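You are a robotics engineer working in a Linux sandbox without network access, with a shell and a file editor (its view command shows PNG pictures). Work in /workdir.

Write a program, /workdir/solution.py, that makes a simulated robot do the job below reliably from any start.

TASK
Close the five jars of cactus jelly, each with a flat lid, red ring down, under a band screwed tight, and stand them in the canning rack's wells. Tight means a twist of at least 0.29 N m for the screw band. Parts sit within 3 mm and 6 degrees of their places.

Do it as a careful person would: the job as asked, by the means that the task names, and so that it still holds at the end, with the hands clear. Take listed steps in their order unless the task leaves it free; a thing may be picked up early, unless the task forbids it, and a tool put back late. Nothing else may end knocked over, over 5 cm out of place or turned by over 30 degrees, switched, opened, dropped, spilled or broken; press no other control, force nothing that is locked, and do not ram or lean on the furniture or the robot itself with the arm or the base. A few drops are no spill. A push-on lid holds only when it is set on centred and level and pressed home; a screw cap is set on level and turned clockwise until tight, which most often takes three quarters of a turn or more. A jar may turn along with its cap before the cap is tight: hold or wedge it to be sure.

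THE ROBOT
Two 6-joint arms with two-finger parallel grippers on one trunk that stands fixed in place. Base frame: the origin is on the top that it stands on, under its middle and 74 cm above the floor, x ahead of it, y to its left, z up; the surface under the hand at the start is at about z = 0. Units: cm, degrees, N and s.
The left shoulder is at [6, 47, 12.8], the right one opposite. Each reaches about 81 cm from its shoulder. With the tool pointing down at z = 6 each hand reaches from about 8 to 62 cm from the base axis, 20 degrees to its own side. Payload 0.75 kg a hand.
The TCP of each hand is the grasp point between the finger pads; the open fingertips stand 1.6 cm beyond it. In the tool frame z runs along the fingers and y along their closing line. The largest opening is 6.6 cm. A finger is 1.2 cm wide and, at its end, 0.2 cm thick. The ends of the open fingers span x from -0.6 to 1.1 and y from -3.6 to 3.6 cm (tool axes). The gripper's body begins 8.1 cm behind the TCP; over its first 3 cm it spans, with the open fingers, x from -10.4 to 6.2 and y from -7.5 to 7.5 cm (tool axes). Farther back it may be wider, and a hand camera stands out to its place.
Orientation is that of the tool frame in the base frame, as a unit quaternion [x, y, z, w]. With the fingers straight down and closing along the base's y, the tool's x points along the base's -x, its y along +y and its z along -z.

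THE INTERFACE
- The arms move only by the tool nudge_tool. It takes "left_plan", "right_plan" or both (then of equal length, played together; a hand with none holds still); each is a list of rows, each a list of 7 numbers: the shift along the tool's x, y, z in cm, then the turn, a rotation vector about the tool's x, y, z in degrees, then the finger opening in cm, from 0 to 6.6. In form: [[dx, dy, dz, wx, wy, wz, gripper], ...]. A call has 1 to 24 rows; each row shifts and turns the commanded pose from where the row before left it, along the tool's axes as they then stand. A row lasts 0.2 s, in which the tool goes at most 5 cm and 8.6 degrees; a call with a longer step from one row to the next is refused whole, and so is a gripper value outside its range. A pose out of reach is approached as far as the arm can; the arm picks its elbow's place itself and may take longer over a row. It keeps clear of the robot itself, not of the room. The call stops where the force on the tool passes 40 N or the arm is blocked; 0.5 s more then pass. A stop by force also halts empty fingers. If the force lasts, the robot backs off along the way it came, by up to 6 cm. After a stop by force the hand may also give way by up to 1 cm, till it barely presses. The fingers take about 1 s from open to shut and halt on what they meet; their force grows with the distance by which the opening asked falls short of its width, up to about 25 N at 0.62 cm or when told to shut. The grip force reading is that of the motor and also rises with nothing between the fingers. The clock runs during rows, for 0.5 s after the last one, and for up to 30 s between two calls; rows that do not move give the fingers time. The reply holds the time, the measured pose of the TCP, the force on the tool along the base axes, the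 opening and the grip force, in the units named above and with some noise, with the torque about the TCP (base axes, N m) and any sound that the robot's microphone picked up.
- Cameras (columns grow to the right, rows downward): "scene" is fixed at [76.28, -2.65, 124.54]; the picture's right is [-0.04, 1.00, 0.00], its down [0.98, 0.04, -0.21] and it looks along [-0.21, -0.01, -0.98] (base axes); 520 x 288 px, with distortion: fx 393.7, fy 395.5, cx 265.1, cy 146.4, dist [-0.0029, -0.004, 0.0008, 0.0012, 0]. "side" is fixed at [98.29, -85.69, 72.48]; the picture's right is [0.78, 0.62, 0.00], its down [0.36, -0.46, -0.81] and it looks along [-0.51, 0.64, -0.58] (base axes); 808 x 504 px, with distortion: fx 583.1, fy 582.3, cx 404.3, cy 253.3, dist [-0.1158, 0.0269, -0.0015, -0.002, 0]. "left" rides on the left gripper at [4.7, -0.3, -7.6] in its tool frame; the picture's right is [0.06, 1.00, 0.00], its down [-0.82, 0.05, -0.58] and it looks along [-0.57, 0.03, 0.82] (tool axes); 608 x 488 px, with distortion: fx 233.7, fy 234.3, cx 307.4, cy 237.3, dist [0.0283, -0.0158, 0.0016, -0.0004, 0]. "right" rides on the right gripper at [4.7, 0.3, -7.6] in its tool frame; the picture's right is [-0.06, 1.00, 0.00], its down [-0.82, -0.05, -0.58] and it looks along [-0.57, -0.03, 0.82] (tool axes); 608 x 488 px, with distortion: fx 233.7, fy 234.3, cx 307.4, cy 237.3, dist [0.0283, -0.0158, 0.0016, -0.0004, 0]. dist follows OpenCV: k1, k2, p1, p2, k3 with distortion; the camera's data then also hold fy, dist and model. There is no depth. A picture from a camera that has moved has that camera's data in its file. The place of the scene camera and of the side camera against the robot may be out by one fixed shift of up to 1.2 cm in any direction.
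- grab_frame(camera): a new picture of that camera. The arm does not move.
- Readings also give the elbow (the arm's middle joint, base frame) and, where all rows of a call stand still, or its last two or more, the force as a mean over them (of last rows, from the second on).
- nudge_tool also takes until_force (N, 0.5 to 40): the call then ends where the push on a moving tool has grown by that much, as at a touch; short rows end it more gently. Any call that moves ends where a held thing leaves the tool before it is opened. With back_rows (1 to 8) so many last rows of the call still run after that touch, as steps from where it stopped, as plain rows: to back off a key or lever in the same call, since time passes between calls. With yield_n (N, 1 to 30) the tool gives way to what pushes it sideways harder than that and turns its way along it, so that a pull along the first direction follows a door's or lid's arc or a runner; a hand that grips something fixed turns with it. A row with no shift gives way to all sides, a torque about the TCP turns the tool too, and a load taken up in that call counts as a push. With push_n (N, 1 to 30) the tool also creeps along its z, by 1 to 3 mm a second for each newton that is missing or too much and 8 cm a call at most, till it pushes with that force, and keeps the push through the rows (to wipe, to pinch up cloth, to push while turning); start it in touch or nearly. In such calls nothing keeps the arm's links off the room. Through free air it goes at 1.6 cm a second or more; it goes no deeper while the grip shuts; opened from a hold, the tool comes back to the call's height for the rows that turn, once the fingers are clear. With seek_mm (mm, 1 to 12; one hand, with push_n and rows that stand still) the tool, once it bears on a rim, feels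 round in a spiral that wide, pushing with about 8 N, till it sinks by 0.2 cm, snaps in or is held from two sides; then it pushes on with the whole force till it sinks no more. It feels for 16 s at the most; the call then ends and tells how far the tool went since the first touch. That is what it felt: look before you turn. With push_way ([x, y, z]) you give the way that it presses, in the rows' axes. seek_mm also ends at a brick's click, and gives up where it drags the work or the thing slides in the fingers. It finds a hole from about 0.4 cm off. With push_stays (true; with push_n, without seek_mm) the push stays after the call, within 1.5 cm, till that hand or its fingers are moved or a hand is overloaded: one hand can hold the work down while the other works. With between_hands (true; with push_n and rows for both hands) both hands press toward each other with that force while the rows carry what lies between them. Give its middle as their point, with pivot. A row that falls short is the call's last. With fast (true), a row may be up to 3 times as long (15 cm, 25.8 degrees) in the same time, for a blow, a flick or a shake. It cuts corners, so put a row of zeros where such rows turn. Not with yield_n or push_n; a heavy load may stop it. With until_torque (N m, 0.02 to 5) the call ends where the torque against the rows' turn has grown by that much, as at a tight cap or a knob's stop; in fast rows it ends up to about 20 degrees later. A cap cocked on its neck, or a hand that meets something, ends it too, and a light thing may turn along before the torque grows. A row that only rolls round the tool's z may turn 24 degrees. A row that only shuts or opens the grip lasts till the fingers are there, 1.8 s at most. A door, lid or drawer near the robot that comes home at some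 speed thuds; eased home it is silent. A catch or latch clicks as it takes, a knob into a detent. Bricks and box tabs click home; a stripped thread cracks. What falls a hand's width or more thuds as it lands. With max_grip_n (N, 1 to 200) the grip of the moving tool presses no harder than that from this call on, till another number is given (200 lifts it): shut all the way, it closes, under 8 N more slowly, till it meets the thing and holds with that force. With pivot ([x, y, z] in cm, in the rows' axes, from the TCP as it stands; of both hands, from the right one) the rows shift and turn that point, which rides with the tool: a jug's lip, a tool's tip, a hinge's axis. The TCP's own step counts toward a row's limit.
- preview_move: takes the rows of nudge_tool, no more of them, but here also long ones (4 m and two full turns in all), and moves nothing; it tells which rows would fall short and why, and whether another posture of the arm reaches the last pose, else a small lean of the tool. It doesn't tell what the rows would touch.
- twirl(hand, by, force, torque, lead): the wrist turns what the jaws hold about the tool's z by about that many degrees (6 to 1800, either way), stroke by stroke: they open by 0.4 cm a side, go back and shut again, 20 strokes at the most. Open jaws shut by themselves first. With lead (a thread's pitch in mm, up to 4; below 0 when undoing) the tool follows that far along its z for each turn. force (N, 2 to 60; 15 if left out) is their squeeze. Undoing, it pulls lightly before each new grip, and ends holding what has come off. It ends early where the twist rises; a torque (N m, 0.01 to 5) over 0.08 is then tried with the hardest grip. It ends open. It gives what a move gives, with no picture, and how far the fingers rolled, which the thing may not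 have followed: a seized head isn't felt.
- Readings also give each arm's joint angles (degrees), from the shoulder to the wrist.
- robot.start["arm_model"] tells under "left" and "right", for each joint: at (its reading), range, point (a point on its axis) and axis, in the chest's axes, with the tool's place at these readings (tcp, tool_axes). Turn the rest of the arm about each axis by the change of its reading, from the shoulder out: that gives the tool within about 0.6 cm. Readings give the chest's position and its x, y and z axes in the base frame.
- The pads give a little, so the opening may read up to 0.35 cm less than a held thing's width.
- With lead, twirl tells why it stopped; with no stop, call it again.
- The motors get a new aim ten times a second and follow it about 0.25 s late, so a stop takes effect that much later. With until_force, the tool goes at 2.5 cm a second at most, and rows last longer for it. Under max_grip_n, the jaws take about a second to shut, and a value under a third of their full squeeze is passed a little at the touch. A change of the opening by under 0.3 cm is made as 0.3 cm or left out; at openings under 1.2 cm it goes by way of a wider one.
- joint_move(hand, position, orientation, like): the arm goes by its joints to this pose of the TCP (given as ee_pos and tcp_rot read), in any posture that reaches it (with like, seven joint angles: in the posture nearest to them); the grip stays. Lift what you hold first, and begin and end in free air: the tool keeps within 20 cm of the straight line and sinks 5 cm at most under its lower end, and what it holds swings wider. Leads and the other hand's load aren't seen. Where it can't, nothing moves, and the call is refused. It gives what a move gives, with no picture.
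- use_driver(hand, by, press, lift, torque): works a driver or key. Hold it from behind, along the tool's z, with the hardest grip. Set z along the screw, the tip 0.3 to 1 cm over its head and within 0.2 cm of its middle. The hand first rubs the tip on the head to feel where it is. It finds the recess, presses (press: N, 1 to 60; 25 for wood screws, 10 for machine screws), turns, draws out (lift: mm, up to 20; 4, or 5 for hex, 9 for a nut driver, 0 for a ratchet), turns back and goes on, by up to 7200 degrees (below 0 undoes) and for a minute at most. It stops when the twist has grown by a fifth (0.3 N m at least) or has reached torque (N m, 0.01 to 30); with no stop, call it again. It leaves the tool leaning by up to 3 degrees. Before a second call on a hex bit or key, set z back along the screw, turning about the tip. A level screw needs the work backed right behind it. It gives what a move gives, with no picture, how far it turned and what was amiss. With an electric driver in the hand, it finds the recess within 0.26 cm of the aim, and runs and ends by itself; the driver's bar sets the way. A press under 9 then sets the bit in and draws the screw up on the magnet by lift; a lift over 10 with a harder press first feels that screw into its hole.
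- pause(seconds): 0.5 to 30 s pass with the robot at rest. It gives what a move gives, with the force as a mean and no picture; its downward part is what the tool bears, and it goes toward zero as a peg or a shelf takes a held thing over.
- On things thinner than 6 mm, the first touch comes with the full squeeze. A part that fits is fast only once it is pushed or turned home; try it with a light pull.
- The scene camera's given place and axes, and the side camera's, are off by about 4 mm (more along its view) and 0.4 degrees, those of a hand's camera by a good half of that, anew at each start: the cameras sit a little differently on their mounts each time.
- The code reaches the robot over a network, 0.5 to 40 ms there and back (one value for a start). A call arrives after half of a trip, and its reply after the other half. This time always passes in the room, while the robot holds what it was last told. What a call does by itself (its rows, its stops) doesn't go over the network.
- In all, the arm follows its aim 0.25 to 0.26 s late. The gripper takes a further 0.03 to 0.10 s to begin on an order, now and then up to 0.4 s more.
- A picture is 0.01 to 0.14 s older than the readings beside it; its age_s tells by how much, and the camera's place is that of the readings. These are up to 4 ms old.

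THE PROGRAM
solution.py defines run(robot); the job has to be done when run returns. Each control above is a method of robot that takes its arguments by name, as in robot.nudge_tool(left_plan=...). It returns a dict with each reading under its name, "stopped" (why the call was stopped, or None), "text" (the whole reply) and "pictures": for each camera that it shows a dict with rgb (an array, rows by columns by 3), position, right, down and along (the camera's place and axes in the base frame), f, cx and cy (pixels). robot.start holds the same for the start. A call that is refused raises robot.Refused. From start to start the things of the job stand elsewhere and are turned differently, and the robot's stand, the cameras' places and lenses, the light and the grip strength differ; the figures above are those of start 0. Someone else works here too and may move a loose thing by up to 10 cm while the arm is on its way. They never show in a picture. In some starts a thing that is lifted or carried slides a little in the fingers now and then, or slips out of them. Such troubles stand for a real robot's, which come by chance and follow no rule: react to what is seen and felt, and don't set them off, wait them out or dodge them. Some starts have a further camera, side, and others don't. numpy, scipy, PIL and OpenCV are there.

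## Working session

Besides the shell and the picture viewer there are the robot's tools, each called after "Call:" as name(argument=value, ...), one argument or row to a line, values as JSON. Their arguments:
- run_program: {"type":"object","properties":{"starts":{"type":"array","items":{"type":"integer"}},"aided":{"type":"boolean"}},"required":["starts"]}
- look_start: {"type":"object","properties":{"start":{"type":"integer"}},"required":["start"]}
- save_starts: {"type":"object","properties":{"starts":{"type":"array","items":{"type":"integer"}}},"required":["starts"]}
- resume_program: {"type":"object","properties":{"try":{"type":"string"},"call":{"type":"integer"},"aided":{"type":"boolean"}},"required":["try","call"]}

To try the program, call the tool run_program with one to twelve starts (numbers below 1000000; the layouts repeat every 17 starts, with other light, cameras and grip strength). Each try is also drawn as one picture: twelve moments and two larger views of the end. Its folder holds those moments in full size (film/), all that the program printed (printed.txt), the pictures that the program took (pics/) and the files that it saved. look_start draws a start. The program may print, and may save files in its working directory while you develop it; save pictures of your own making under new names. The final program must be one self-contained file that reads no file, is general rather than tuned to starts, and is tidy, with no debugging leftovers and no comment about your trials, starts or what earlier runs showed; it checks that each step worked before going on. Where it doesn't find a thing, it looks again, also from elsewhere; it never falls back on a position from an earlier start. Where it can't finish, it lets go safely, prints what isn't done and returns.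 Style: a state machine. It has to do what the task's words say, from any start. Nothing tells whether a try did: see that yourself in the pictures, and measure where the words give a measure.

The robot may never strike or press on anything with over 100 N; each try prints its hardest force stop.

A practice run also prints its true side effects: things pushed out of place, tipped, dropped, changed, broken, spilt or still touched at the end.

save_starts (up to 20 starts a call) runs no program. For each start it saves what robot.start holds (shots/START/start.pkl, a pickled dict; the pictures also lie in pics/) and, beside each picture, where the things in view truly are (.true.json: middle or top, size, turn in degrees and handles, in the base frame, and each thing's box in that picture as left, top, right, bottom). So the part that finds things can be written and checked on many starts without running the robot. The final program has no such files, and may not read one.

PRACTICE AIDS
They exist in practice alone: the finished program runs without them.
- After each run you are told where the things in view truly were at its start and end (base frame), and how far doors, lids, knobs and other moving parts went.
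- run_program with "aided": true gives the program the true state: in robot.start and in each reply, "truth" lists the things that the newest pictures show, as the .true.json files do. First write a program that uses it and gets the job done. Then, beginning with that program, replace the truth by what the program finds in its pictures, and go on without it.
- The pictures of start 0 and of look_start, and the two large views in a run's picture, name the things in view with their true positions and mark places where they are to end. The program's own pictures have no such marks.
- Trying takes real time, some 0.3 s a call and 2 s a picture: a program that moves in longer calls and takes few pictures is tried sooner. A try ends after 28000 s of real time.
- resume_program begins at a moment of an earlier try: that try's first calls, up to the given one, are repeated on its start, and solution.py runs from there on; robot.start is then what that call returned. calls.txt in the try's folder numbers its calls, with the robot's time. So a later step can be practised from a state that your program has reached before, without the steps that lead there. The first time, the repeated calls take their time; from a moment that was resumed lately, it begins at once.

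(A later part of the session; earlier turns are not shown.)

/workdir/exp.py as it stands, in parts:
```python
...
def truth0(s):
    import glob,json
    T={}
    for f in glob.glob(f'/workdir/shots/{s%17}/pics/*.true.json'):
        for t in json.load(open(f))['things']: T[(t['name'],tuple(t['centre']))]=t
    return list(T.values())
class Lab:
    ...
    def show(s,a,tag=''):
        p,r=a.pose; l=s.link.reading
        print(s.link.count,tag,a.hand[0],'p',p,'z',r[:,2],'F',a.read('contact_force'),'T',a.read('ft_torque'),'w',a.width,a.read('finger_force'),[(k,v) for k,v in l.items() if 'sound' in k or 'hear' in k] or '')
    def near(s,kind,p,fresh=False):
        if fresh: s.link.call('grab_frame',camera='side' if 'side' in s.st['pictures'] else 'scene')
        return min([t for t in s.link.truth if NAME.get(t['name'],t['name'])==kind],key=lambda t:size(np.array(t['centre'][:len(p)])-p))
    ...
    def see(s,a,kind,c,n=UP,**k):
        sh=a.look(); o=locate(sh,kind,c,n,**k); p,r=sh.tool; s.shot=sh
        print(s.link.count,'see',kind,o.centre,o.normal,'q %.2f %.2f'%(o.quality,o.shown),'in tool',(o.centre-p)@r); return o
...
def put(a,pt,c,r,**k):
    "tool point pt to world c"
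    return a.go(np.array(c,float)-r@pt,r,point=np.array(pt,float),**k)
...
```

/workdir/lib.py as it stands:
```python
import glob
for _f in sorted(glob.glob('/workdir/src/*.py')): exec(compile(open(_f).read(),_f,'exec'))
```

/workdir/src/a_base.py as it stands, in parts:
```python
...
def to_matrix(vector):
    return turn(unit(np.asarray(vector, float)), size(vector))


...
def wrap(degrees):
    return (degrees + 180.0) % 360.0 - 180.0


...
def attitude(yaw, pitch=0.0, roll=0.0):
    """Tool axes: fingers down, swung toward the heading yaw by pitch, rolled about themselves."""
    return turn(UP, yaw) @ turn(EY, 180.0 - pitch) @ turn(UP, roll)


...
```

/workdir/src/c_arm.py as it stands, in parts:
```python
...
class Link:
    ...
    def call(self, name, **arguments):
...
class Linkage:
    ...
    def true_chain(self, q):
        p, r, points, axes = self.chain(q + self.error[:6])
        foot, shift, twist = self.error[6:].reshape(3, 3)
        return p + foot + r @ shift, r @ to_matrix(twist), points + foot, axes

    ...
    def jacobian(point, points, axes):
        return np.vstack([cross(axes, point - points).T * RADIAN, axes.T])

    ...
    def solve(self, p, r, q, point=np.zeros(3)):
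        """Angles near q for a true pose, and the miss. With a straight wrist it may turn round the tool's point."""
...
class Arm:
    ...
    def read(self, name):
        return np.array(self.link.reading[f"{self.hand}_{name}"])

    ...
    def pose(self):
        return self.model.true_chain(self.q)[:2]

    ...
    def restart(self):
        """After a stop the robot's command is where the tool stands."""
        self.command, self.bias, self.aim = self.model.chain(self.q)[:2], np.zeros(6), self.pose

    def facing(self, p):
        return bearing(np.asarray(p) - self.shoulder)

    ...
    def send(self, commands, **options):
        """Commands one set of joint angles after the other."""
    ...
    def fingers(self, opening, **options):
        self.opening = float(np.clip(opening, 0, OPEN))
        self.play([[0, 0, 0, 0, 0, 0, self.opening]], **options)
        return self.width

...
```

```bash
cd /workdir && cat > solution.py <<'E'
import sys; sys.path.insert(0,'/workdir')
from exp import *
def run(robot):
    b=Lab(robot,saved=True); a=b.L; a.opening=6.2
    c=np.array([36.9,17.2,11.6]); yaw=a.facing(c); TIP=np.array([0.2,0,TIP_Z])
    a.go(a.pose[0]+4*UP)
    for roll in (0,-80,-160): put(a,TIP,c+4*UP,attitude(yaw,0,roll))
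    r=a.aim[1]; c=b.see(a,'band',c,reach=1).centre
    put(a,TIP,c+.6*UP,r,exact=.05); put(a,TIP,c+.1*UP,r,step=.2,learn=False); print('CALL',b.link.count)
    K=np.array([4,4.4,4.,1e9,1e9,1e9])
    S=dict(shift=np.zeros(3),tilt=np.zeros(3),roll=-160.,F=0.,z=0.)
    def cmd(roll,F):
        R=to_matrix(S['tilt'])@attitude(yaw,0,roll); g=c+S['shift']
        q0=a.q.copy(); q0[5]=a.q[5]-(roll-S['roll'])
        q=a.model.solve(g-R@TIP,R,q0,TIP)[0]; p,_,pts,ax=a.model.true_chain(q)
        tau=a.model.jacobian(g,pts,ax)[:3].T@(-F*UP)/RADIAN/100
        return q+a.bias+tau/K+np.sign(tau)*BACKLASH*[0,1,1,0,0,0]
    def step(roll,F,tag=''):
        n=max(2,int(abs(roll-S['roll'])/8)+1)
        cs=[cmd(S['roll']+(roll-S['roll'])*k/n,S['F']+(F-S['F'])*k/n) for k in range(1,n+1)]
        ok=a.send(cs+[cs[-1]]*3); S['roll'],S['F']=roll,F
        p,R=a.pose; Fr,T=a.read('contact_force'),a.read('ft_torque'); e=p+R@TIP-c
        t=b.near('band',c,True); j=b.near('jar',c[:2])
        print('%4d %2d'%(roll,F),'e',e,'z',R[:2,2]/RADIAN,'F',Fr,'Tt',T@R,'band',t['centre'][2],t['yaw'],t['tilt'],'jar',j['centre'][:2],j['yaw'],j['tilt'],'tilt',S['tilt'][:2],'dq',cs[-1]-a.q)
        return ok,e,T@R,R,Fr
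    for F in (5,10,15,20): step(-160,F)
    for k in range(3):
        ok,e,T,R,Fr=step(-160,20); S['tilt']+=R[:,0]*T[0]*1.0
    for roll in range(-140,141,20):
        ok,e,T,R,Fr=step(roll,20); S['tilt']+=R[:,0]*T[0]*1.0; S['shift'][:2]-=.3*e[:2]; S['shift'][2]=e[2]
    step(140,0)
    a.restart(); a.go(a.pose[0]+3*UP)
E
```

```text
(no output)
```

Call:
resume_program(
  try="029_start0",
  call=140,
  aided=true,
)

```text
start 0: the program ran to its end; ended at 179 s after 60 calls; force stops 0; side effects: none; picture: runs/033_start0/film.png
truly, at the start (base frame, cm): canning rack middle [45.5, -4.0, 1.9], turned 92.0 degrees; jelly jar middle [60.8, -47.2, 5.8], turned -63.0 degrees; flat lid middle [59.2, 17.0, 2.4], turned 89.0 degrees; jelly jar middle [55.9, -27.6, 5.8], turned 163.0 degrees; flat lid middle [59.3, 27.4, 2.4], turned 89.0 degrees; jelly jar middle [45.8, -31.3, 5.8], turned 0.0 degrees; flat lid middle [59.4, 37.8, 2.4], turned 89.0 degrees; jelly jar middle [32.1, -56.2, 3.4], turned 2.0 degrees; flat lid middle [59.5, 48.2, 2.4], turned 89.0 degrees; jelly jar middle [35.0, -34.8, 5.8], turned -8.0 degrees; flat lid middle [48.2, 22.3, 2.4], turned 89.0 degrees; screw band middle [37.2, 17.2, 1.8], turned 89.0 degrees; screw band middle [35.6, 28.2, 1.8], turned -80.0 degrees; screw band middle [37.4, 38.0, 1.8], turned 89.0 degrees; screw band middle [32.9, 51.1, 1.5], turned 91.0 degrees; screw band middle [48.4, 44.2, 1.8], turned 45.0 degrees
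truly, at the end (base frame, cm): canning rack middle [45.5, -4.0, 1.9], turned 92.0 degrees; jelly jar middle [60.8, -47.2, 5.8], turned -63.0 degrees; flat lid middle [59.2, 17.0, 2.4], turned 89.0 degrees; jelly jar middle [55.9, -27.6, 5.8], turned 163.0 degrees; flat lid middle [36.8, 17.2, 10.6], turned 63.0 degrees; jelly jar middle [45.8, -31.3, 5.8], turned 0.0 degrees; flat lid middle [59.4, 37.8, 2.4], turned 89.0 degrees; jelly jar middle [32.1, -56.2, 3.4], turned 2.0 degrees; flat lid middle [59.5, 48.2, 2.4], turned 89.0 degrees; jelly jar middle [36.8, 17.1, 5.8], turned 46.0 degrees; flat lid middle [48.2, 22.3, 2.4], turned 89.0 degrees; screw band middle [48.0, 32.8, 1.8], turned 115.0 degrees; screw band middle [35.6, 28.2, 1.8], turned -80.0 degrees; screw band middle [36.8, 17.1, 10.4], turned 118.0 degrees; screw band middle [32.9, 51.1, 1.5], turned 91.0 degrees; screw band middle [48.4, 44.2, 1.8], turned 45.0 degrees
[-0.47  0.87] dq [ 0.22  2.85  2.04 -0.37  0.57 -0.22]
 -80 20 e [-0.05  0.01  0.18] z [-1.13 -0.37] F [ 0.1 -0.3 23.8] Tt [-0.17  0.06 -0.15] band 10.7 -22.0 0 jar [36.8, 17.1] 47.0 0 tilt [-0.32  1.11] dq [ 0.2   2.79  2.08 -0.39  0.42 -0.06]
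 -60 20 e [-0.04  0.06  0.16] z [-1.22 -0.13] F [-1.5  0.1 25. ] Tt [-0.17  0.17 -0.18] band 10.7 -41.0 0 jar [36.8, 17.1] 47.0 0 tilt [-0.18  1.21] dq [ 0.21  2.83  2.04 -0.31  0.36 -0.32]
 -40 20 e [-0.04  0.06  0.12] z [-1.39  0.17] F [-1.9  1.1 25. ] Tt [-0.22  0.13 -0.2 ] band 10.6 -62.0 0 jar [36.8, 17.1] 46.0 0 tilt [-0.01  1.26] dq [ 0.22  2.73  2.15 -0.29  0.17 -0.18]
 -20 20 e [-0.05  0.08  0.1 ] z [-1.26  0.52] F [-4.7  4.5 22.1] Tt [-0.08 -0.04 -0.17] band 10.6 -82.0 0 jar [36.8, 17.1] 46.0 0 tilt [0.21 1.25] dq [ 0.14  2.82  2.07 -0.11  0.14 -0.22]
   0 20 e [-0.03  0.1   0.07] z [-1.29  0.71] F [-4.4  3.6 21.8] Tt [-0.31  0.03 -0.15] band 10.6 -102.0 0 jar [36.8, 17.1] 46.0 0 tilt [0.28 1.22] dq [ 0.17  2.76  2.11 -0.07  0.04 -0.15]
  20 20 e [0.05 0.1  0.05] z [-1.09  0.95] F [-3.   1.7 26.2] Tt [-0.4   0.16 -0.16] band 10.6 -122.0 0 jar [36.8, 17.1] 46.0 0 tilt [0.5  1.01] dq [ 0.26  2.7   2.22 -0.07 -0.03  0.09]
  40 20 e [0.1  0.09 0.03] z [-0.88  1.21] F [ 0.2 -0.2 27.5] Tt [-0.32  0.2  -0.17] band 10.5 -142.0 0 jar [36.8, 17.1] 46.0 0 tilt [0.68 0.65] dq [ 0.35  2.52  2.5  -0.11 -0.29  0.05]
  60 20 e [0.16 0.08 0.02] z [-0.59  1.08] F [ 2.4 -1.9 26.2] Tt [-0.19  0.13 -0.2 ] band 10.5 -161.0 0 jar [36.8, 17.1] 46.0 0 tilt [0.72 0.33] dq [ 0.53  2.49  2.58 -0.26 -0.24 -0.02]
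  80 20 e [ 0.17  0.05 -0.01] z [-0.13  1.  ] F [ 1.6 -1.9 27.2] Tt [-0.38  0.08 -0.17] band 10.5 178.0 0 jar [36.8, 17.1] 46.0 0 tilt [0.67 0.14] dq [ 0.49  2.55  2.45 -0.09  0.06 -0.02]
 100 20 e [ 0.15  0.01 -0.07] z [0.3  0.84] F [ 3.  -1.8 26.9] Tt [-0.17  0.03 -0.15] band 10.4 158.0 0 jar [36.8, 17.1] 46.0 0 tilt [ 0.47 -0.17] dq [ 0.44  2.5   2.49  0.03  0.12 -0.09]
 120 20 e [ 0.15 -0.02 -0.09] z [0.6  0.64] F [ 3.4 -2.9 26.3] Tt [-0.29  0.01 -0.19] band 10.4 138.0 0 jar [36.8, 17.1] 46.0 0 tilt [ 0.33 -0.28] dq [ 0.4   2.55  2.47  0.13  0.29 -0.16]
 140 20 e [ 0.14 -0.04 -0.11] z [0.59 0.21] F [ 4.5 -2.  26.2] Tt [-0.23  0.12 -0.13] band 10.4 118.0 0 jar [36.8, 17.1] 46.0 0 tilt [ 0.05 -0.36] dq [ 0.51  2.5   2.58 -0.06  0.27  0.24]
 140  0 e [ 0.02  0.03 -0.07] z [0.54 0.01] F [ 2.3 -2.2 -0.1] Tt [ 0.01  0.13 -0.05] band 10.4 118.0 0 jar [36.8, 17.1] 46.0 0 tilt [-0.18 -0.35] dq [ 0.49  0.08  0.5  -0.06  0.2   0.28]
```

```bash
cd /workdir && cat runs/033*/printed.txt | head -12
```

```text
6 see band [36.93 17.06 11.53] [-0.03  0.03  1.  ] q 0.56 1.00 in tool [0.58 0.09 5.61]
CALL 13
-160  5 e [ 0.1  -0.08  0.32] z [ 0.35 -0.45] F [ 0.   1.3 12.3] Tt [-0.35  0.22  0.09] band 10.8 57.0 0 jar [36.8, 17.1] 47.0 0 tilt [0. 0.] dq [ 0.29  1.59  1.31 -0.42  0.39  0.79]
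-160 10 e [ 0.11 -0.11  0.31] z [ 0.38 -0.54] F [ 0.1  1.1 18.4] Tt [-0.5   0.09  0.09] band 10.8 57.0 0 jar [36.8, 17.1] 47.0 0 tilt [0. 0.] dq [ 0.29  2.09  1.64 -0.46  0.5   0.8 ]
-160 15 e [ 0.1 -0.1  0.3] z [ 0.36 -0.57] F [ 3.4 -2.2 24.9] Tt [-0.65 -0.07  0.08] band 10.8 57.0 0 jar [36.8, 17.1] 47.0 0 tilt [0. 0.] dq [ 0.31  2.59  1.97 -0.5   0.53  0.81]
-160 20 e [ 0.08 -0.08  0.3 ] z [ 0.24 -0.48] F [-2.7  3.2 23.4] Tt [-0.39  0.29  0.04] band 10.8 57.0 0 jar [36.8, 17.1] 47.0 0 tilt [0. 0.] dq [ 0.32  3.05  2.39 -0.52  0.37  0.82]
-160 20 e [ 0.07 -0.08  0.3 ] z [ 0.21 -0.46] F [-3.6  2.7 25.3] Tt [-0.47  0.28  0.06] band 10.8 57.0 0 jar [36.8, 17.1] 47.0 0 tilt [0. 0.] dq [ 0.32  3.02  2.42 -0.52  0.32  0.82]
-160 20 e [ 0.09 -0.07  0.29] z [ 0.16 -0.56] F [-0.2  0.1 26.2] Tt [-0.44  0.08  0.04] band 10.8 57.0 0 jar [36.8, 17.1] 47.0 0 tilt [-0.21  0.42] dq [ 0.17  3.14  2.22 -0.18  0.6   0.45]
-160 20 e [ 0.08 -0.06  0.28] z [-0.11 -0.6 ] F [-4.5  4.9 23.4] Tt [0.06 0.22 0.02] band 10.8 58.0 0 jar [36.8, 17.1] 47.0 0 tilt [-0.4   0.82] dq [0.08 3.15 2.19 0.01 0.6  0.23]
-140 20 e [ 0.03 -0.07  0.27] z [-0.13 -0.66] F [-2.6  2.3 25. ] Tt [-0.36  0.07 -0.13] band 10.8 38.0 0 jar [36.8, 17.1] 47.0 0 tilt [-0.37  0.76] dq [ 0.07  3.21  2.07 -0.1   0.67 -0.23]
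-120 20 e [ 0.03 -0.04  0.24] z [-0.81 -0.67] F [-4.   2.9 21.3] Tt [ 0.26  0.03 -0.14] band 10.7 18.0 0 jar [36.8, 17.1] 47.0 0 tilt [-0.41  1.12] dq [ 0.19  2.9   1.94 -0.31  0.84 -0.02]
-100 20 e [-0.02  0.01  0.22] z [-0.76 -0.62] F [-1.6  1.1 24. ] Tt [-0.28  0.06 -0.12] band 10.7 -2.0 0 jar [36.8, 17.1] 47.0 0 tilt [-0.47  0.87] dq [ 0.22  2.85  2.04 -0.37  0.57 -0.22]
```

```bash
cd /workdir && python - <<'E'
s=open('solution.py').read()
s=s.replace("c=np.array([36.9,17.2,11.6])","c=np.array([36.9,17.2,11.3])").replace("a.go(a.pose[0]+4*UP)\n    for roll in (0,-80,-160)","a.go(a.pose[0]+1*UP)\n    for roll in (80,0,-80,-160)")
s=s[:s.index("    for F in (5,10")]+'''    S['shift'][2]=.2
    for F in (10,20,28): step(-160,F)
    for roll in [-130,-100,-70]+list(range(-50,141,10)):
        ok,e,T,R,Fr=step(roll,28); S['tilt']+=R[:,0]*T[0]*.3; S['shift'][:2]-=.2*e[:2]; S['shift'][2]=e[2]
        if not ok: break
    step(S['roll'],0)
    a.restart(); a.go(a.pose[0]+3*UP)
'''
s=s.replace(",'tilt',S['tilt'][:2],'dq',cs[-1]-a.q",",'dq %.2f'%(cs[-1]-a.q)[5],b.link.reading.get('sound','')")
open('solution.py','w').write(s)
E
```

```text
(no output)
```

Call:
resume_program(
  try="033_start0",
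  call=200,
  aided=true,
)

```text
start 0: the program ran to its end; ended at 239 s after 64 calls; force stops 0; side effects: none; picture: runs/034_start0/film.png
truly, at the start (base frame, cm): canning rack middle [45.5, -4.0, 1.9], turned 92.0 degrees; jelly jar middle [60.8, -47.2, 5.8], turned -63.0 degrees; flat lid middle [59.2, 17.0, 2.4], turned 89.0 degrees; jelly jar middle [55.9, -27.6, 5.8], turned 163.0 degrees; flat lid middle [59.3, 27.4, 2.4], turned 89.0 degrees; jelly jar middle [45.8, -31.3, 5.8], turned 0.0 degrees; flat lid middle [59.4, 37.8, 2.4], turned 89.0 degrees; jelly jar middle [32.1, -56.2, 3.4], turned 2.0 degrees; flat lid middle [59.5, 48.2, 2.4], turned 89.0 degrees; jelly jar middle [35.0, -34.8, 5.8], turned -8.0 degrees; flat lid middle [48.2, 22.3, 2.4], turned 89.0 degrees; screw band middle [37.2, 17.2, 1.8], turned 89.0 degrees; screw band middle [35.6, 28.2, 1.8], turned -80.0 degrees; screw band middle [37.4, 38.0, 1.8], turned 89.0 degrees; screw band middle [32.9, 51.1, 1.5], turned 91.0 degrees; screw band middle [48.4, 44.2, 1.8], turned 45.0 degrees
truly, at the end (base frame, cm): canning rack middle [45.5, -4.0, 1.9], turned 92.0 degrees; jelly jar middle [60.8, -47.2, 5.8], turned -63.0 degrees; flat lid middle [59.2, 17.0, 2.4], turned 89.0 degrees; jelly jar middle [55.9, -27.6, 5.8], turned 163.0 degrees; flat lid middle [36.8, 17.2, 10.6], turned 56.0 degrees; jelly jar middle [45.8, -31.3, 5.8], turned 0.0 degrees; flat lid middle [59.4, 37.8, 2.4], turned 89.0 degrees; jelly jar middle [32.1, -56.2, 3.4], turned 2.0 degrees; flat lid middle [59.5, 48.2, 2.4], turned 89.0 degrees; jelly jar middle [36.8, 17.2, 5.8], turned 39.0 degrees; flat lid middle [48.2, 22.3, 2.4], turned 89.0 degrees; screw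 band middle [48.0, 32.8, 1.8], turned 115.0 degrees; screw band middle [35.6, 28.3, 1.8], turned -80.0 degrees; screw band middle [36.8, 17.2, 10.2], turned -47.0 degrees; screw band middle [32.9, 51.1, 1.5], turned 91.0 degrees; screw band middle [48.5, 44.2, 1.8], turned 45.0 degrees
.06 -0.19] z [-0.35  0.22] F [-5.9  5.5 28.4] Tt [ 0.12  0.   -0.17] band 10.2 -21.0 0 jar [36.8, 17.1] 45.0 0 dq -0.35 
 -10 28 e [-0.03  0.1  -0.19] z [-0.39  0.21] F [-5.4  5.9 29.1] Tt [ 0.03 -0.02 -0.18] band 10.2 -31.0 0 jar [36.8, 17.1] 45.0 0 dq -0.13 
   0 28 e [-0.04  0.11 -0.21] z [-0.48  0.29] F [-6.5  5.6 28.6] Tt [-0.03 -0.05 -0.4 ] band 10.2 -38.0 0 jar [36.8, 17.1] 45.0 0 dq -0.77 
  10 28 e [-0.07  0.21 -0.24] z [-0.8   0.53] F [-3.6  2.3 33.1] Tt [-0.18  0.31 -0.33] band 10.2 -39.0 0 jar [36.8, 17.1] 44.0 0 dq -0.55 
  20 28 e [ 0.05  0.16 -0.25] z [-0.5   0.41] F [-3.2  2.1 31.6] Tt [ 0.16  0.17 -0.36] band 10.2 -41.0 0 jar [36.8, 17.1] 44.0 0 dq -0.82 
  30 28 e [ 0.14  0.1  -0.25] z [-0.44  0.27] F [-2.5  2.9 32.2] Tt [-0.22  0.16 -0.4 ] band 10.2 -41.0 0 jar [36.8, 17.1] 44.0 0 dq -0.26 
  40 28 e [ 0.18  0.2  -0.26] z [-0.52  0.5 ] F [-3.   4.3 31.8] Tt [-0.14  0.13 -0.39] band 10.2 -42.0 0 jar [36.8, 17.1] 43.0 0 dq -0.63 
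  50 28 e [ 0.21 -0.03 -0.21] z [-0.36  0.08] F [ 0.8 -1.1 33.1] Tt [ 0.14  0.14 -0.42] band 10.2 -43.0 0 jar [36.8, 17.1] 43.0 0 dq -0.65 
  60 28 e [ 0.15 -0.15 -0.22] z [-0.33  0.13] F [ 2.1 -2.  32.7] Tt [ 0.04  0.12 -0.42] band 10.2 -43.0 0 jar [36.8, 17.1] 43.0 0 dq -0.79 
  70 28 e [ 0.05 -0.32 -0.24] z [-0.31  0.07] F [ 5.2 -6.2 35. ] Tt [ 0.1   0.15 -0.46] band 10.2 -44.0 0 jar [36.8, 17.1] 42.0 0 dq -0.95 
  80 28 e [-0.03 -0.4  -0.25] z [-0.47  0.01] F [ 2.6 -5.6 35.5] Tt [ 0.21  0.16 -0.44] band 10.2 -44.0 0 jar [36.8, 17.1] 42.0 0 dq -0.47 
  90 28 e [-0.22 -0.6  -0.25] z [-0.45 -0.16] F [ 4.3 -7.4 35.2] Tt [ 0.24  0.04 -0.46] band 10.2 -45.0 0 jar [36.8, 17.1] 41.0 0 dq -0.98 
 100 28 e [-0.37 -0.57 -0.23] z [-0.64 -0.19] F [ 4.6 -7.5 35.7] Tt [ 0.37  0.13 -0.41] band 10.2 -45.0 0 jar [36.8, 17.1] 41.0 0 dq -0.72 
 110 28 e [-0.2  -0.36 -0.23] z [-0.6   0.03] F [ 1.1 -4.4 31.4] Tt [-0.31  0.14 -0.29] band 10.2 -46.0 0 jar [36.8, 17.1] 41.0 0 dq -0.25 
 120 28 e [-0.22 -0.24 -0.24] z [-0.5  -0.05] F [ 4.4 -8.1 35.4] Tt [ 0.37  0.12 -0.47] band 10.2 -46.0 0 jar [36.8, 17.1] 40.0 0 dq -0.66 
 130 28 e [-0.09 -0.14 -0.22] z [-0.55 -0.03] F [ 2.  -4.7 34.2] Tt [ 0.14  0.1  -0.4 ] band 10.2 -47.0 0 jar [36.8, 17.1] 40.0 0 dq -0.51 
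 140 28 e [ 0.02 -0.06 -0.22] z [-0.46  0.04] F [ 1.4 -4.6 32.9] Tt [-0.06  0.1  -0.44] band 10.2 -47.0 0 jar [36.8, 17.2] 39.0 0 dq -0.53 
 140  0 e [ 0.02 -0.05 -0.19] z [-0.46  0.04] F [ 1.8 -4.   1. ] Tt [ 0.04 -0.03 -0.11] band 10.2 -47.0 0 jar [36.8, 17.2] 39.0 0 dq 0.04
```

```bash
cd /workdir && cat runs/034*/printed.txt | head -12
```

```text
7 see band [36.95 17.1  11.43] [ 0.01 -0.01  1.  ] q 0.75 1.00 in tool [0.56 0.06 5.5 ]
CALL 9
-160 10 e [-0.02 -0.1   0.  ] z [-0.28  0.1 ] F [-1.5  2.1 10.5] Tt [-0.13  0.17  0.  ] band 10.4 118.0 0 jar [36.8, 17.1] 46.0 0 dq 0.33 
-160 20 e [-0.01 -0.11 -0.  ] z [-0.27  0.1 ] F [ 3.6 -2.5 23.9] Tt [-0.53 -0.03  0.08] band 10.4 118.0 0 jar [36.8, 17.1] 46.0 0 dq 0.33 
-160 28 e [ 0.   -0.11 -0.02] z [-0.25  0.07] F [ 5.9 -4.5 33.6] Tt [-0.56  0.06  0.13] band 10.4 118.0 0 jar [36.8, 17.1] 46.0 0 dq 0.34 
-130 28 e [-0.08 -0.06 -0.04] z [-0.23  0.04] F [-2.1  1.4 27.3] Tt [-0.28  0.21 -0.17] band 10.4 89.0 0 jar [36.8, 17.1] 46.0 0 dq -0.17 
-100 28 e [-0.13 -0.   -0.08] z [-0.01  0.02] F [-1.4 -0.3 30.4] Tt [-0.51  0.07 -0.12] band 10.3 59.0 0 jar [36.8, 17.1] 46.0 0 dq -0.33 
 -70 28 e [-0.06  0.05 -0.12] z [-0.22  0.1 ] F [-2.6  1.5 29. ] Tt [-0.24  0.12 -0.16] band 10.3 29.0 0 jar [36.8, 17.1] 45.0 0 dq -0.29 
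 -50 28 e [-0.06  0.05 -0.16] z [-0.4   0.29] F [-4.5  6.3 28.2] Tt [ 0.09 -0.02 -0.15] band 10.2 9.0 0 jar [36.8, 17.1] 45.0 0 dq -0.04 
 -40 28 e [-0.05  0.06 -0.17] z [-0.35  0.21] F [-4.1  3.4 29.8] Tt [ 0.06  0.02 -0.17] band 10.2 -1.0 0 jar [36.8, 17.1] 45.0 0 dq -0.18 
 -30 28 e [-0.05  0.06 -0.18] z [-0.33  0.19] F [-4.7  4.1 28.9] Tt [ 0.07  0.04 -0.13] band 10.2 -11.0 0 jar [36.8, 17.1] 45.0 0 dq -0.05 
 -20 28 e [-0.05  0.06 -0.19] z [-0.35  0.22] F [-5.9  5.5 28.4] Tt [ 0.12  0.   -0.17] band 10.2 -21.0 0 jar [36.8, 17.1] 45.0 0 dq -0.35 
```

```bash
cd /workdir && python - <<'E'
s=open('solution.py').read()
s=s.replace("a.opening=6.2","a.opening=4.4").replace("TIP=np.array([0.2,0,TIP_Z])","TIP=np.array([0.3,0,TIP_Z])")
s=s.replace("put(a,TIP,c+.1*UP,r,step=.2,learn=False)","c=c-.5*UP; put(a,TIP,c+.1*UP,r,step=.2,learn=False)")
s=s[:s.index("    S['shift'][2]=.2")]+'''    for F in (4,10): step(-160,F)
    print('open',a.fingers(6.6),a.read('finger_force'))
    step(-160,20); b.link.call('grab_frame',camera='left')
    for roll in [-130,-100,-70,-40]+list(range(-20,101,10)):
        ok,e,T,R,Fr=step(roll,20); S['tilt']+=R[:,0]*T[0]*.3; S['shift'][:2]-=.2*e[:2]; S['shift'][2]=e[2]
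        if not ok: break
    a.fingers(4.4)
    step(S['roll'],0)
    a.restart(); a.go(a.pose[0]+3*UP)
'''
s=s.replace(",'dq %.2f'%(cs[-1]-a.q)[5]",",'w',a.width")
open('solution.py','w').write(s)
E
```

```text
(no output)
```

Call:
resume_program(
  try="033_start0",
  call=200,
  aided=true,
)

```text
start 0: the program ran to its end; ended at 241 s after 59 calls; force stops 0; side effects: none; picture: runs/035_start0/film.png
truly, at the start (base frame, cm): canning rack middle [45.5, -4.0, 1.9], turned 92.0 degrees; jelly jar middle [60.8, -47.2, 5.8], turned -63.0 degrees; flat lid middle [59.2, 17.0, 2.4], turned 89.0 degrees; jelly jar middle [55.9, -27.6, 5.8], turned 163.0 degrees; flat lid middle [59.3, 27.4, 2.4], turned 89.0 degrees; jelly jar middle [45.8, -31.3, 5.8], turned 0.0 degrees; flat lid middle [59.4, 37.8, 2.4], turned 89.0 degrees; jelly jar middle [32.1, -56.2, 3.4], turned 2.0 degrees; flat lid middle [59.5, 48.2, 2.4], turned 89.0 degrees; jelly jar middle [35.0, -34.8, 5.8], turned -8.0 degrees; flat lid middle [48.2, 22.3, 2.4], turned 89.0 degrees; screw band middle [37.2, 17.2, 1.8], turned 89.0 degrees; screw band middle [35.6, 28.2, 1.8], turned -80.0 degrees; screw band middle [37.4, 38.0, 1.8], turned 89.0 degrees; screw band middle [32.9, 51.1, 1.5], turned 91.0 degrees; screw band middle [48.4, 44.2, 1.8], turned 45.0 degrees
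truly, at the end (base frame, cm): canning rack middle [45.5, -4.0, 1.9], turned 92.0 degrees; jelly jar middle [60.8, -47.2, 5.8], turned -63.0 degrees; flat lid middle [59.2, 17.0, 2.4], turned 89.0 degrees; jelly jar middle [55.9, -27.6, 5.8], turned 163.0 degrees; flat lid middle [36.6, 17.0, 10.6], turned -92.0 degrees; jelly jar middle [45.8, -31.3, 5.8], turned 0.0 degrees; flat lid middle [59.4, 37.8, 2.4], turned 89.0 degrees; jelly jar middle [32.1, -56.2, 3.4], turned 2.0 degrees; flat lid middle [59.5, 48.2, 2.4], turned 89.0 degrees; jelly jar middle [36.6, 17.1, 5.8], turned -46.0 degrees; flat lid middle [48.2, 22.3, 2.4], turned 89.0 degrees; screw band middle [48.0, 32.8, 1.8], turned 115.0 degrees; screw band middle [35.6, 28.2, 1.8], turned -80.0 degrees; screw band middle [36.6, 17.1, 10.2], turned -130.0 degrees; screw band middle [32.9, 51.1, 1.5], turned 91.0 degrees; screw band middle [48.4, 44.2, 1.8], turned 45.0 degrees
ar [36.8, 17.1] 46.0 0 w 4.86 
-130 20 e [-0.11 -0.12  0.13] z [ 0.16 -0.22] F [-2.2  1.8 22.9] Tt [-0.35  0.22 -0.17] band 10.4 89.0 0 jar [36.8, 17.1] 45.0 0 w 4.92 
-100 20 e [-0.16 -0.03  0.11] z [-0.07 -0.07] F [-3.7  2.9 21.7] Tt [-0.35  0.04 -0.11] band 10.3 59.0 0 jar [36.8, 17.1] 45.0 0 w 4.95 
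 -70 20 e [-0.09  0.03  0.09] z [-0.25  0.09] F [-3.4  2.8 21.2] Tt [-0.11  0.13 -0.18] band 10.3 30.0 0 jar [36.8, 17.1] 45.0 0 w 5.04 
 -40 20 e [-0.05  0.05  0.09] z [-0.18  0.07] F [-3.6  3.  21.9] Tt [ 0.05  0.08 -0.2 ] band 10.2 0.0 0 jar [36.8, 17.1] 44.0 0 w 5.07 
 -20 20 e [-0.03  0.04  0.08] z [-0.27  0.13] F [-4.8  3.5 21.5] Tt [ 0.04  0.01 -0.2 ] band 10.2 -20.0 0 jar [36.8, 17.1] 44.0 0 w 5.07 
 -10 20 e [-0.03  0.06  0.08] z [-0.35  0.13] F [-4.   3.  21.8] Tt [-0.01  0.02 -0.22] band 10.2 -30.0 0 jar [36.8, 17.1] 44.0 0 w 5.07 
   0 20 e [-0.01  0.08  0.09] z [-0.4   0.09] F [-4.7  2.9 20.6] Tt [-0.13  0.02 -0.33] band 10.2 -37.0 0 jar [36.8, 17.1] 44.0 0 w 5.1 
  10 20 e [-0.    0.15  0.1 ] z [-0.49  0.28] F [-3.5  1.1 24.3] Tt [ 0.12  0.15 -0.44] band 10.2 -42.0 0 jar [36.8, 17.2] 40.0 0 w 5.16 
  20 20 e [0.07 0.21 0.07] z [-0.54  0.51] F [-3.5  3.1 21.4] Tt [-0.09 -0.06 -0.58] band 10.2 -51.0 0 jar [36.8, 17.2] 32.0 0 w 5.16 
  30 20 e [0.18 0.19 0.08] z [-0.44  0.37] F [-1.2  2.3 23.4] Tt [-0.13  0.   -0.58] band 10.2 -61.0 0 jar [36.9, 17.2] 22.0 0 w 5.16 
  40 20 e [0.2  0.15 0.09] z [-0.38  0.38] F [ 1.4 -1.5 27.2] Tt [ 0.25  0.2  -0.64] band 10.2 -70.0 0 jar [36.9, 17.2] 13.0 0 w 5.16 
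  50 20 e [0.25 0.18 0.08] z [-0.38  0.47] F [-1.1  1.  23.3] Tt [-0.03  0.04 -0.6 ] band 10.2 -80.0 0 jar [36.9, 17.2] 3.0 0 w 5.16 
  60 20 e [0.31 0.15 0.08] z [-0.37  0.4 ] F [ 2.6 -2.5 26.2] Tt [ 0.13  0.16 -0.61] band 10.2 -90.0 0 jar [37.0, 17.2] -7.0 0 w 5.16 
  70 20 e [0.29 0.08 0.07] z [-0.3   0.42] F [ 3.4 -2.6 25.3] Tt [ 0.08  0.1  -0.64] band 10.2 -100.0 0 jar [37.0, 17.2] -17.0 0 w 5.16 
  80 20 e [ 0.22 -0.    0.07] z [-0.15  0.29] F [ 3.9 -4.  24.9] Tt [ 0.21  0.13 -0.53] band 10.2 -110.0 0 jar [36.9, 17.1] -26.0 0 w 5.16 
  90 20 e [ 0.01 -0.13  0.07] z [-0.2   0.15] F [ 5.  -4.3 26. ] Tt [ 0.2   0.09 -0.53] band 10.2 -120.0 0 jar [36.7, 17.0] -36.0 0 w 5.16 
 100 20 e [-0.06 -0.1   0.09] z [-0.28  0.26] F [-0.8 -0.7 22.7] Tt [-0.34  0.01 -0.53] band 10.2 -130.0 0 jar [36.6, 17.1] -46.0 0 w 5.16 
 100  0 e [-0.06 -0.08  0.1 ] z [-0.19  0.38] F [-0.1  1.4 -0.9] Tt [-0.14 -0.04 -0.04] band 10.2 -130.0 0 jar [36.6, 17.1] -46.0 0 w 4.41
```

```bash
cd /workdir && cat runs/035*/printed.txt | head -12
```

```text
7 see band [36.96 17.11 11.43] [ 0.01 -0.    1.  ] q 0.76 0.96 in tool [0.69 0.07 5.54]
CALL 13
-160  4 e [ 0.07 -0.07  0.11] z [ 0.2  -0.18] F [ 0.2 -1.   8.7] Tt [-0.28  0.06  0.08] band 10.4 118.0 0 jar [36.8, 17.1] 46.0 0 w 4.41 
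-160 10 e [ 0.06 -0.07  0.09] z [ 0.13 -0.2 ] F [ 1.  -0.4 15.3] Tt [-0.29  0.    0.03] band 10.4 118.0 0 jar [36.8, 17.1] 46.0 0 w 4.38 
open 4.86 0.1
-160 20 e [ 0.01 -0.15  0.13] z [ 0.16 -0.32] F [ 1.3 -1.8 24.2] Tt [-0.13  0.02  0.02] band 10.4 118.0 0 jar [36.8, 17.1] 46.0 0 w 4.86 
-130 20 e [-0.11 -0.12  0.13] z [ 0.16 -0.22] F [-2.2  1.8 22.9] Tt [-0.35  0.22 -0.17] band 10.4 89.0 0 jar [36.8, 17.1] 45.0 0 w 4.92 
-100 20 e [-0.16 -0.03  0.11] z [-0.07 -0.07] F [-3.7  2.9 21.7] Tt [-0.35  0.04 -0.11] band 10.3 59.0 0 jar [36.8, 17.1] 45.0 0 w 4.95 
 -70 20 e [-0.09  0.03  0.09] z [-0.25  0.09] F [-3.4  2.8 21.2] Tt [-0.11  0.13 -0.18] band 10.3 30.0 0 jar [36.8, 17.1] 45.0 0 w 5.04 
 -40 20 e [-0.05  0.05  0.09] z [-0.18  0.07] F [-3.6  3.  21.9] Tt [ 0.05  0.08 -0.2 ] band 10.2 0.0 0 jar [36.8, 17.1] 44.0 0 w 5.07 
 -20 20 e [-0.03  0.04  0.08] z [-0.27  0.13] F [-4.8  3.5 21.5] Tt [ 0.04  0.01 -0.2 ] band 10.2 -20.0 0 jar [36.8, 17.1] 44.0 0 w 5.07 
 -10 20 e [-0.03  0.06  0.08] z [-0.35  0.13] F [-4.   3.  21.8] Tt [-0.01  0.02 -0.22] band 10.2 -30.0 0 jar [36.8, 17.1] 44.0 0 w 5.07 
```

```bash
cd /workdir && tail -8 runs/031*/printed.txt | cut -c1-220; cp solution.py w/s35.py; python - <<'E'
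s=open('solution.py').read()
s=s.replace("c=np.array([36.9,17.2,11.3])","c=np.array([36.9,17.2,11.1])").replace("for roll in (80,0,-80,-160)","for roll in (80,)").replace("roll=-160.","roll=80.")
s=s.replace("c=c-.5*UP;","c=c-.25*UP;")
s=s[:s.index("    for F in (4,10)")]+'''    for F in (4,15): step(80,F)
    print('open',a.fingers(6.6),a.read('finger_force'))
    step(80,27)
    for roll in list(range(78,50,-2))+list(range(54,100,3)):
        ok,e,T,R,Fr=step(roll,27); S['tilt']+=R[:,0]*T[0]*.3; S['shift'][:2]-=.2*e[:2]; S['shift'][2]=e[2]
        if not ok: break
    a.fingers(4.4)
    step(S['roll'],0)
    a.restart(); a.go(a.pose[0]+3*UP)
'''
s=s.replace("""print('%4d %2d'%(roll,F),'e',e,'z',R[:2,2]/RADIAN,'F',Fr,'Tt',T@R,'band',t['centre'][2],t['yaw'],t['tilt'],'jar',j['centre'][:2],j['yaw'],j['tilt']""","""print('%4d %2d'%(roll,F),'q %.1f'%a.q[5],'F %.0f'%Fr[2],'T %.2f'%(T@R)[2],'rel',wrap(t['yaw']-j['yaw']),'jar',j['yaw'],j['tilt'],'lid',b.near('lid',c)['yaw']""")
open('solution.py','w').write(s)
E
```

```text
8 tip [ 0.61 -0.9  -0.08] z [ 0.05 -0.06] q7 -18 F [-3.  -0.2 22.2] T [-0.33  0.45  0.3 ] band 10.2 -55.0 1 jar [37.0, 17.3] 30.0 1 
9 tip [ 0.13 -1.53  0.01] z [ 0.04 -0.07] q7 -38 F [-2.3 -5.1 22.3] T [-0.04  0.52  0.35] band 10.3 -61.0 3 jar [36.8, 17.2] 24.0 3 
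10 tip [-0.53 -2.08  0.06] z [ 0.03 -0.07] q7 -58 F [-6.3 -5.4 29.7] T [0.16 0.87 0.43] band 10.4 -64.0 5 jar [36.6, 17.2] 22.0 4 
11 tip [-0.92 -2.52  0.14] z [ 0.03 -0.08] q7 -78 F [-5.8 -7.6 28.9] T [0.34 0.9  0.45] band 10.3 -65.0 4 jar [36.7, 17.3] 20.0 4 
12 tip [-0.32 -1.83 -0.11] z [ 0.03 -0.06] q7 -98 F [-3.9 -7.  27.8] T [0.69 0.55 0.37] band 10.3 -66.0 3 jar [36.8, 17.2] 19.0 3 
13 tip [-0.81 -2.22 -0.15] z [ 0.03 -0.06] q7 -118 F [-4.4 -8.4 27.9] T [0.64 0.24 0.44] band 10.2 -67.0 1 jar [36.8, 17.0] 19.0 1 
14 tip [-1.11 -2.14 -0.19] z [ 0.02 -0.05] q7 -138 F [-9.3 -3.2 28.1] T [0.69 0.09 0.49] band 10.2 -67.0 1 jar [36.9, 17.0] 18.0 1 
up tip [ 0.24 -0.01  1.32] z [-0.  0.] q7 -139 F [-3.8  3.5 -3.2] T [-0.08  0.05  0.02] band 10.2 -70.0 0 jar [36.6, 16.8] 16.0 0 
```

Call:
resume_program(
  try="034_start0",
  call=264,
  aided=true,
)

```text
start 0: the program ran to its end; ended at 309 s after 81 calls; force stops 1, the hardest at 49 N; side effects: none; picture: runs/036_start0/film.png
truly, at the start (base frame, cm): canning rack middle [45.5, -4.0, 1.9], turned 92.0 degrees; jelly jar middle [60.8, -47.2, 5.8], turned -63.0 degrees; flat lid middle [59.2, 17.0, 2.4], turned 89.0 degrees; jelly jar middle [55.9, -27.6, 5.8], turned 163.0 degrees; flat lid middle [59.3, 27.4, 2.4], turned 89.0 degrees; jelly jar middle [45.8, -31.3, 5.8], turned 0.0 degrees; flat lid middle [59.4, 37.8, 2.4], turned 89.0 degrees; jelly jar middle [32.1, -56.2, 3.4], turned 2.0 degrees; flat lid middle [59.5, 48.2, 2.4], turned 89.0 degrees; jelly jar middle [35.0, -34.8, 5.8], turned -8.0 degrees; flat lid middle [48.2, 22.3, 2.4], turned 89.0 degrees; screw band middle [37.2, 17.2, 1.8], turned 89.0 degrees; screw band middle [35.6, 28.2, 1.8], turned -80.0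 degrees; screw band middle [37.4, 38.0, 1.8], turned 89.0 degrees; screw band middle [32.9, 51.1, 1.5], turned 91.0 degrees; screw band middle [48.4, 44.2, 1.8], turned 45.0 degrees
truly, at the end (base frame, cm): canning rack middle [45.5, -4.0, 1.9], turned 92.0 degrees; jelly jar middle [60.8, -47.2, 5.8], turned -63.0 degrees; flat lid middle [59.1, 17.0, 2.4], turned 89.0 degrees; jelly jar middle [55.9, -27.6, 5.8], turned 163.0 degrees; flat lid middle [36.5, 16.7, 10.6], turned 40.0 degrees; jelly jar middle [45.8, -31.3, 5.8], turned 0.0 degrees; flat lid middle [59.4, 37.8, 2.4], turned 89.0 degrees; jelly jar middle [32.1, -56.2, 3.4], turned 2.0 degrees; flat lid middle [59.5, 48.2, 2.4], turned 89.0 degrees; jelly jar middle [36.4, 16.6, 5.8], turned 24.0 degrees; flat lid middle [48.2, 22.3, 2.4], turned 89.0 degrees; screw band middle [48.0, 32.8, 1.8], turned 115.0 degrees; screw band middle [35.6, 28.2, 1.8], turned -80.0 degrees; screw band middle [36.4, 16.6, 10.2], turned -63.0 degrees; screw band middle [32.8, 51.1, 1.5], turned 91.0 degrees; screw band middle [48.4, 44.2, 1.8], turned 45.0 degrees
lid 56.0 w 4.38 
  ! 15 None {'left hand out of reach, approached as far as the arm can': "row 1 (row 1: the arm can't take that pose from this posture; short by 0.0 cm and 3.0 degrees)"}
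open 5.16 0.0
  ! 16 stopped in row 3 (left hand): the force on the tool passed its limit at 49 N (the readings are from after the stop); the commanded pose is now the measured one {}
  80 27 q -79.1 F 1 T -0.00 rel -87.0 jar 41.0 1 lid 57.0 w 5.16 
  78 27 q -78.1 F 28 T 0.10 rel -87.0 jar 42.0 1 lid 58.0 w 5.16 
  76 27 q -75.9 F 27 T 0.12 rel -87.0 jar 44.0 1 lid 60.0 w 5.16 
  74 27 q -73.7 F 28 T 0.14 rel -87.0 jar 46.0 1 lid 63.0 w 5.16 
  72 27 q -71.5 F 28 T 0.20 rel -86.0 jar 48.0 1 lid 65.0 w 5.16 
  70 27 q -69.8 F 30 T 0.18 rel -86.0 jar 50.0 0 lid 67.0 w 5.16 
  68 27 q -67.7 F 29 T 0.22 rel -86.0 jar 52.0 0 lid 69.0 w 5.16 
  66 27 q -65.7 F 30 T 0.41 rel -86.0 jar 54.0 0 lid 70.0 w 5.16 
  64 27 q -64.1 F 31 T 0.49 rel -86.0 jar 55.0 0 lid 72.0 w 5.16 
  62 27 q -61.9 F 29 T 0.39 rel -86.0 jar 57.0 0 lid 74.0 w 5.16 
  60 27 q -59.4 F 33 T 0.39 rel -86.0 jar 59.0 0 lid 76.0 w 5.16 
  58 27 q -57.4 F 34 T 0.48 rel -86.0 jar 61.0 0 lid 78.0 w 5.16 
  56 27 q -55.2 F 33 T 0.38 rel -85.0 jar 63.0 0 lid 80.0 w 5.16 
  54 27 q -52.9 F 32 T 0.13 rel -85.0 jar 65.0 0 lid 82.0 w 5.16 
  52 27 q -50.9 F 33 T 0.23 rel -85.0 jar 67.0 0 lid 84.0 w 5.16 
  54 27 q -51.7 F 32 T -0.20 rel -85.0 jar 66.0 0 lid 83.0 w 5.16 
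  57 27 q -54.2 F 35 T -0.22 rel -86.0 jar 64.0 0 lid 81.0 w 5.16 
  60 27 q -57.4 F 32 T -0.24 rel -86.0 jar 61.0 0 lid 78.0 w 5.16 
  63 27 q -59.9 F 32 T -0.37 rel -85.0 jar 58.0 0 lid 76.0 w 5.16 
  66 27 q -62.6 F 33 T -0.36 rel -86.0 jar 56.0 0 lid 73.0 w 5.16 
  69 27 q -65.5 F 31 T -0.42 rel -86.0 jar 54.0 0 lid 71.0 w 5.16 
  72 27 q -68.7 F 34 T -0.44 rel -86.0 jar 51.0 0 lid 68.0 w 5.16 
  75 27 q -71.1 F 35 T -0.55 rel -86.0 jar 49.0 0 lid 66.0 w 5.16 
  78 27 q -74.1 F 36 T -0.53 rel -86.0 jar 46.0 0 lid 63.0 w 5.16 
  81 27 q -77.2 F 34 T -0.47 rel -86.0 jar 43.0 0 lid 60.0 w 5.16 
  84 27 q -80.2 F 36 T -0.40 rel -86.0 jar 40.0 0 lid 56.0 w 5.16 
  87 27 q -83.3 F 36 T -0.42 rel -86.0 jar 37.0 0 lid 53.0 w 5.16 
  90 27 q -86.3 F 35 T -0.43 rel -86.0 jar 34.0 0 lid 50.0 w 5.16 
  93 27 q -90.0 F 35 T -0.21 rel -86.0 jar 30.0 0 lid 46.0 w 5.16 
  96 27 q -93.0 F 33 T -0.25 rel -86.0 jar 27.0 0 lid 43.0 w 5.16 
  99 27 q -95.9 F 33 T -0.17 rel -86.0 jar 24.0 0 lid 40.0 w 5.16 
  99  0 q -96.6 F 1 T -0.09 rel -87.0 jar 24.0 0 lid 40.0 w 4.38
```

```bash
cd /workdir && cat runs/036*/printed.txt | head -5 | cut -c1-250; python - <<'E'
s=open('solution.py').read()
s=s.replace("a.opening=4.4","a.opening=6.3").replace("c=np.array([36.9,17.2,11.1])","c=np.array([36.9,17.2,11.3])").replace("for roll in (80,)","for roll in (80,0,-80,-160)").replace("roll=80.","roll=-160.")
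s=s.replace("c=c-.25*UP;","")
s=s[:s.index("    for F in (4,15)")]+'''    for F in (10,20): step(-160,F)
    for roll in [-130,-100,-70,-40,-20]+list(np.arange(-10,6,1))+list(np.arange(4,-14,-1.5)):
        ok,e,T,R,Fr=step(roll,28 if roll>-50 else 20); S['tilt']+=R[:,0]*T[0]*.2; S['shift'][:2]-=.2*e[:2]; S['shift'][2]=e[2]
        if not ok: break
    step(S['roll'],0)
    a.restart(); a.go(a.pose[0]+3*UP)
'''
s=s.replace("[cs[-1]]*3","[cs[-1]]*6").replace(",'w',a.width","")
open('solution.py','w').write(s)
E
```

```text
4 see band [36.88 17.34 11.2 ] [ 0.02 -0.    1.  ] q 0.66 0.94 in tool [0.27 0.24 5.42]
CALL 10
  80  4 q -79.1 F 8 T -0.02 rel -86.0 jar 39.0 0 lid 56.0 w 4.38 
  80 15 q -79.1 F 21 T 0.01 rel -86.0 jar 39.0 0 lid 56.0 w 4.38 
  ! 15 None {'left hand out of reach, approached as far as the arm can': "row 1 (row 1: the arm can't take that pose from this posture; short by 0.0 cm and 3.0 degrees)"}
```

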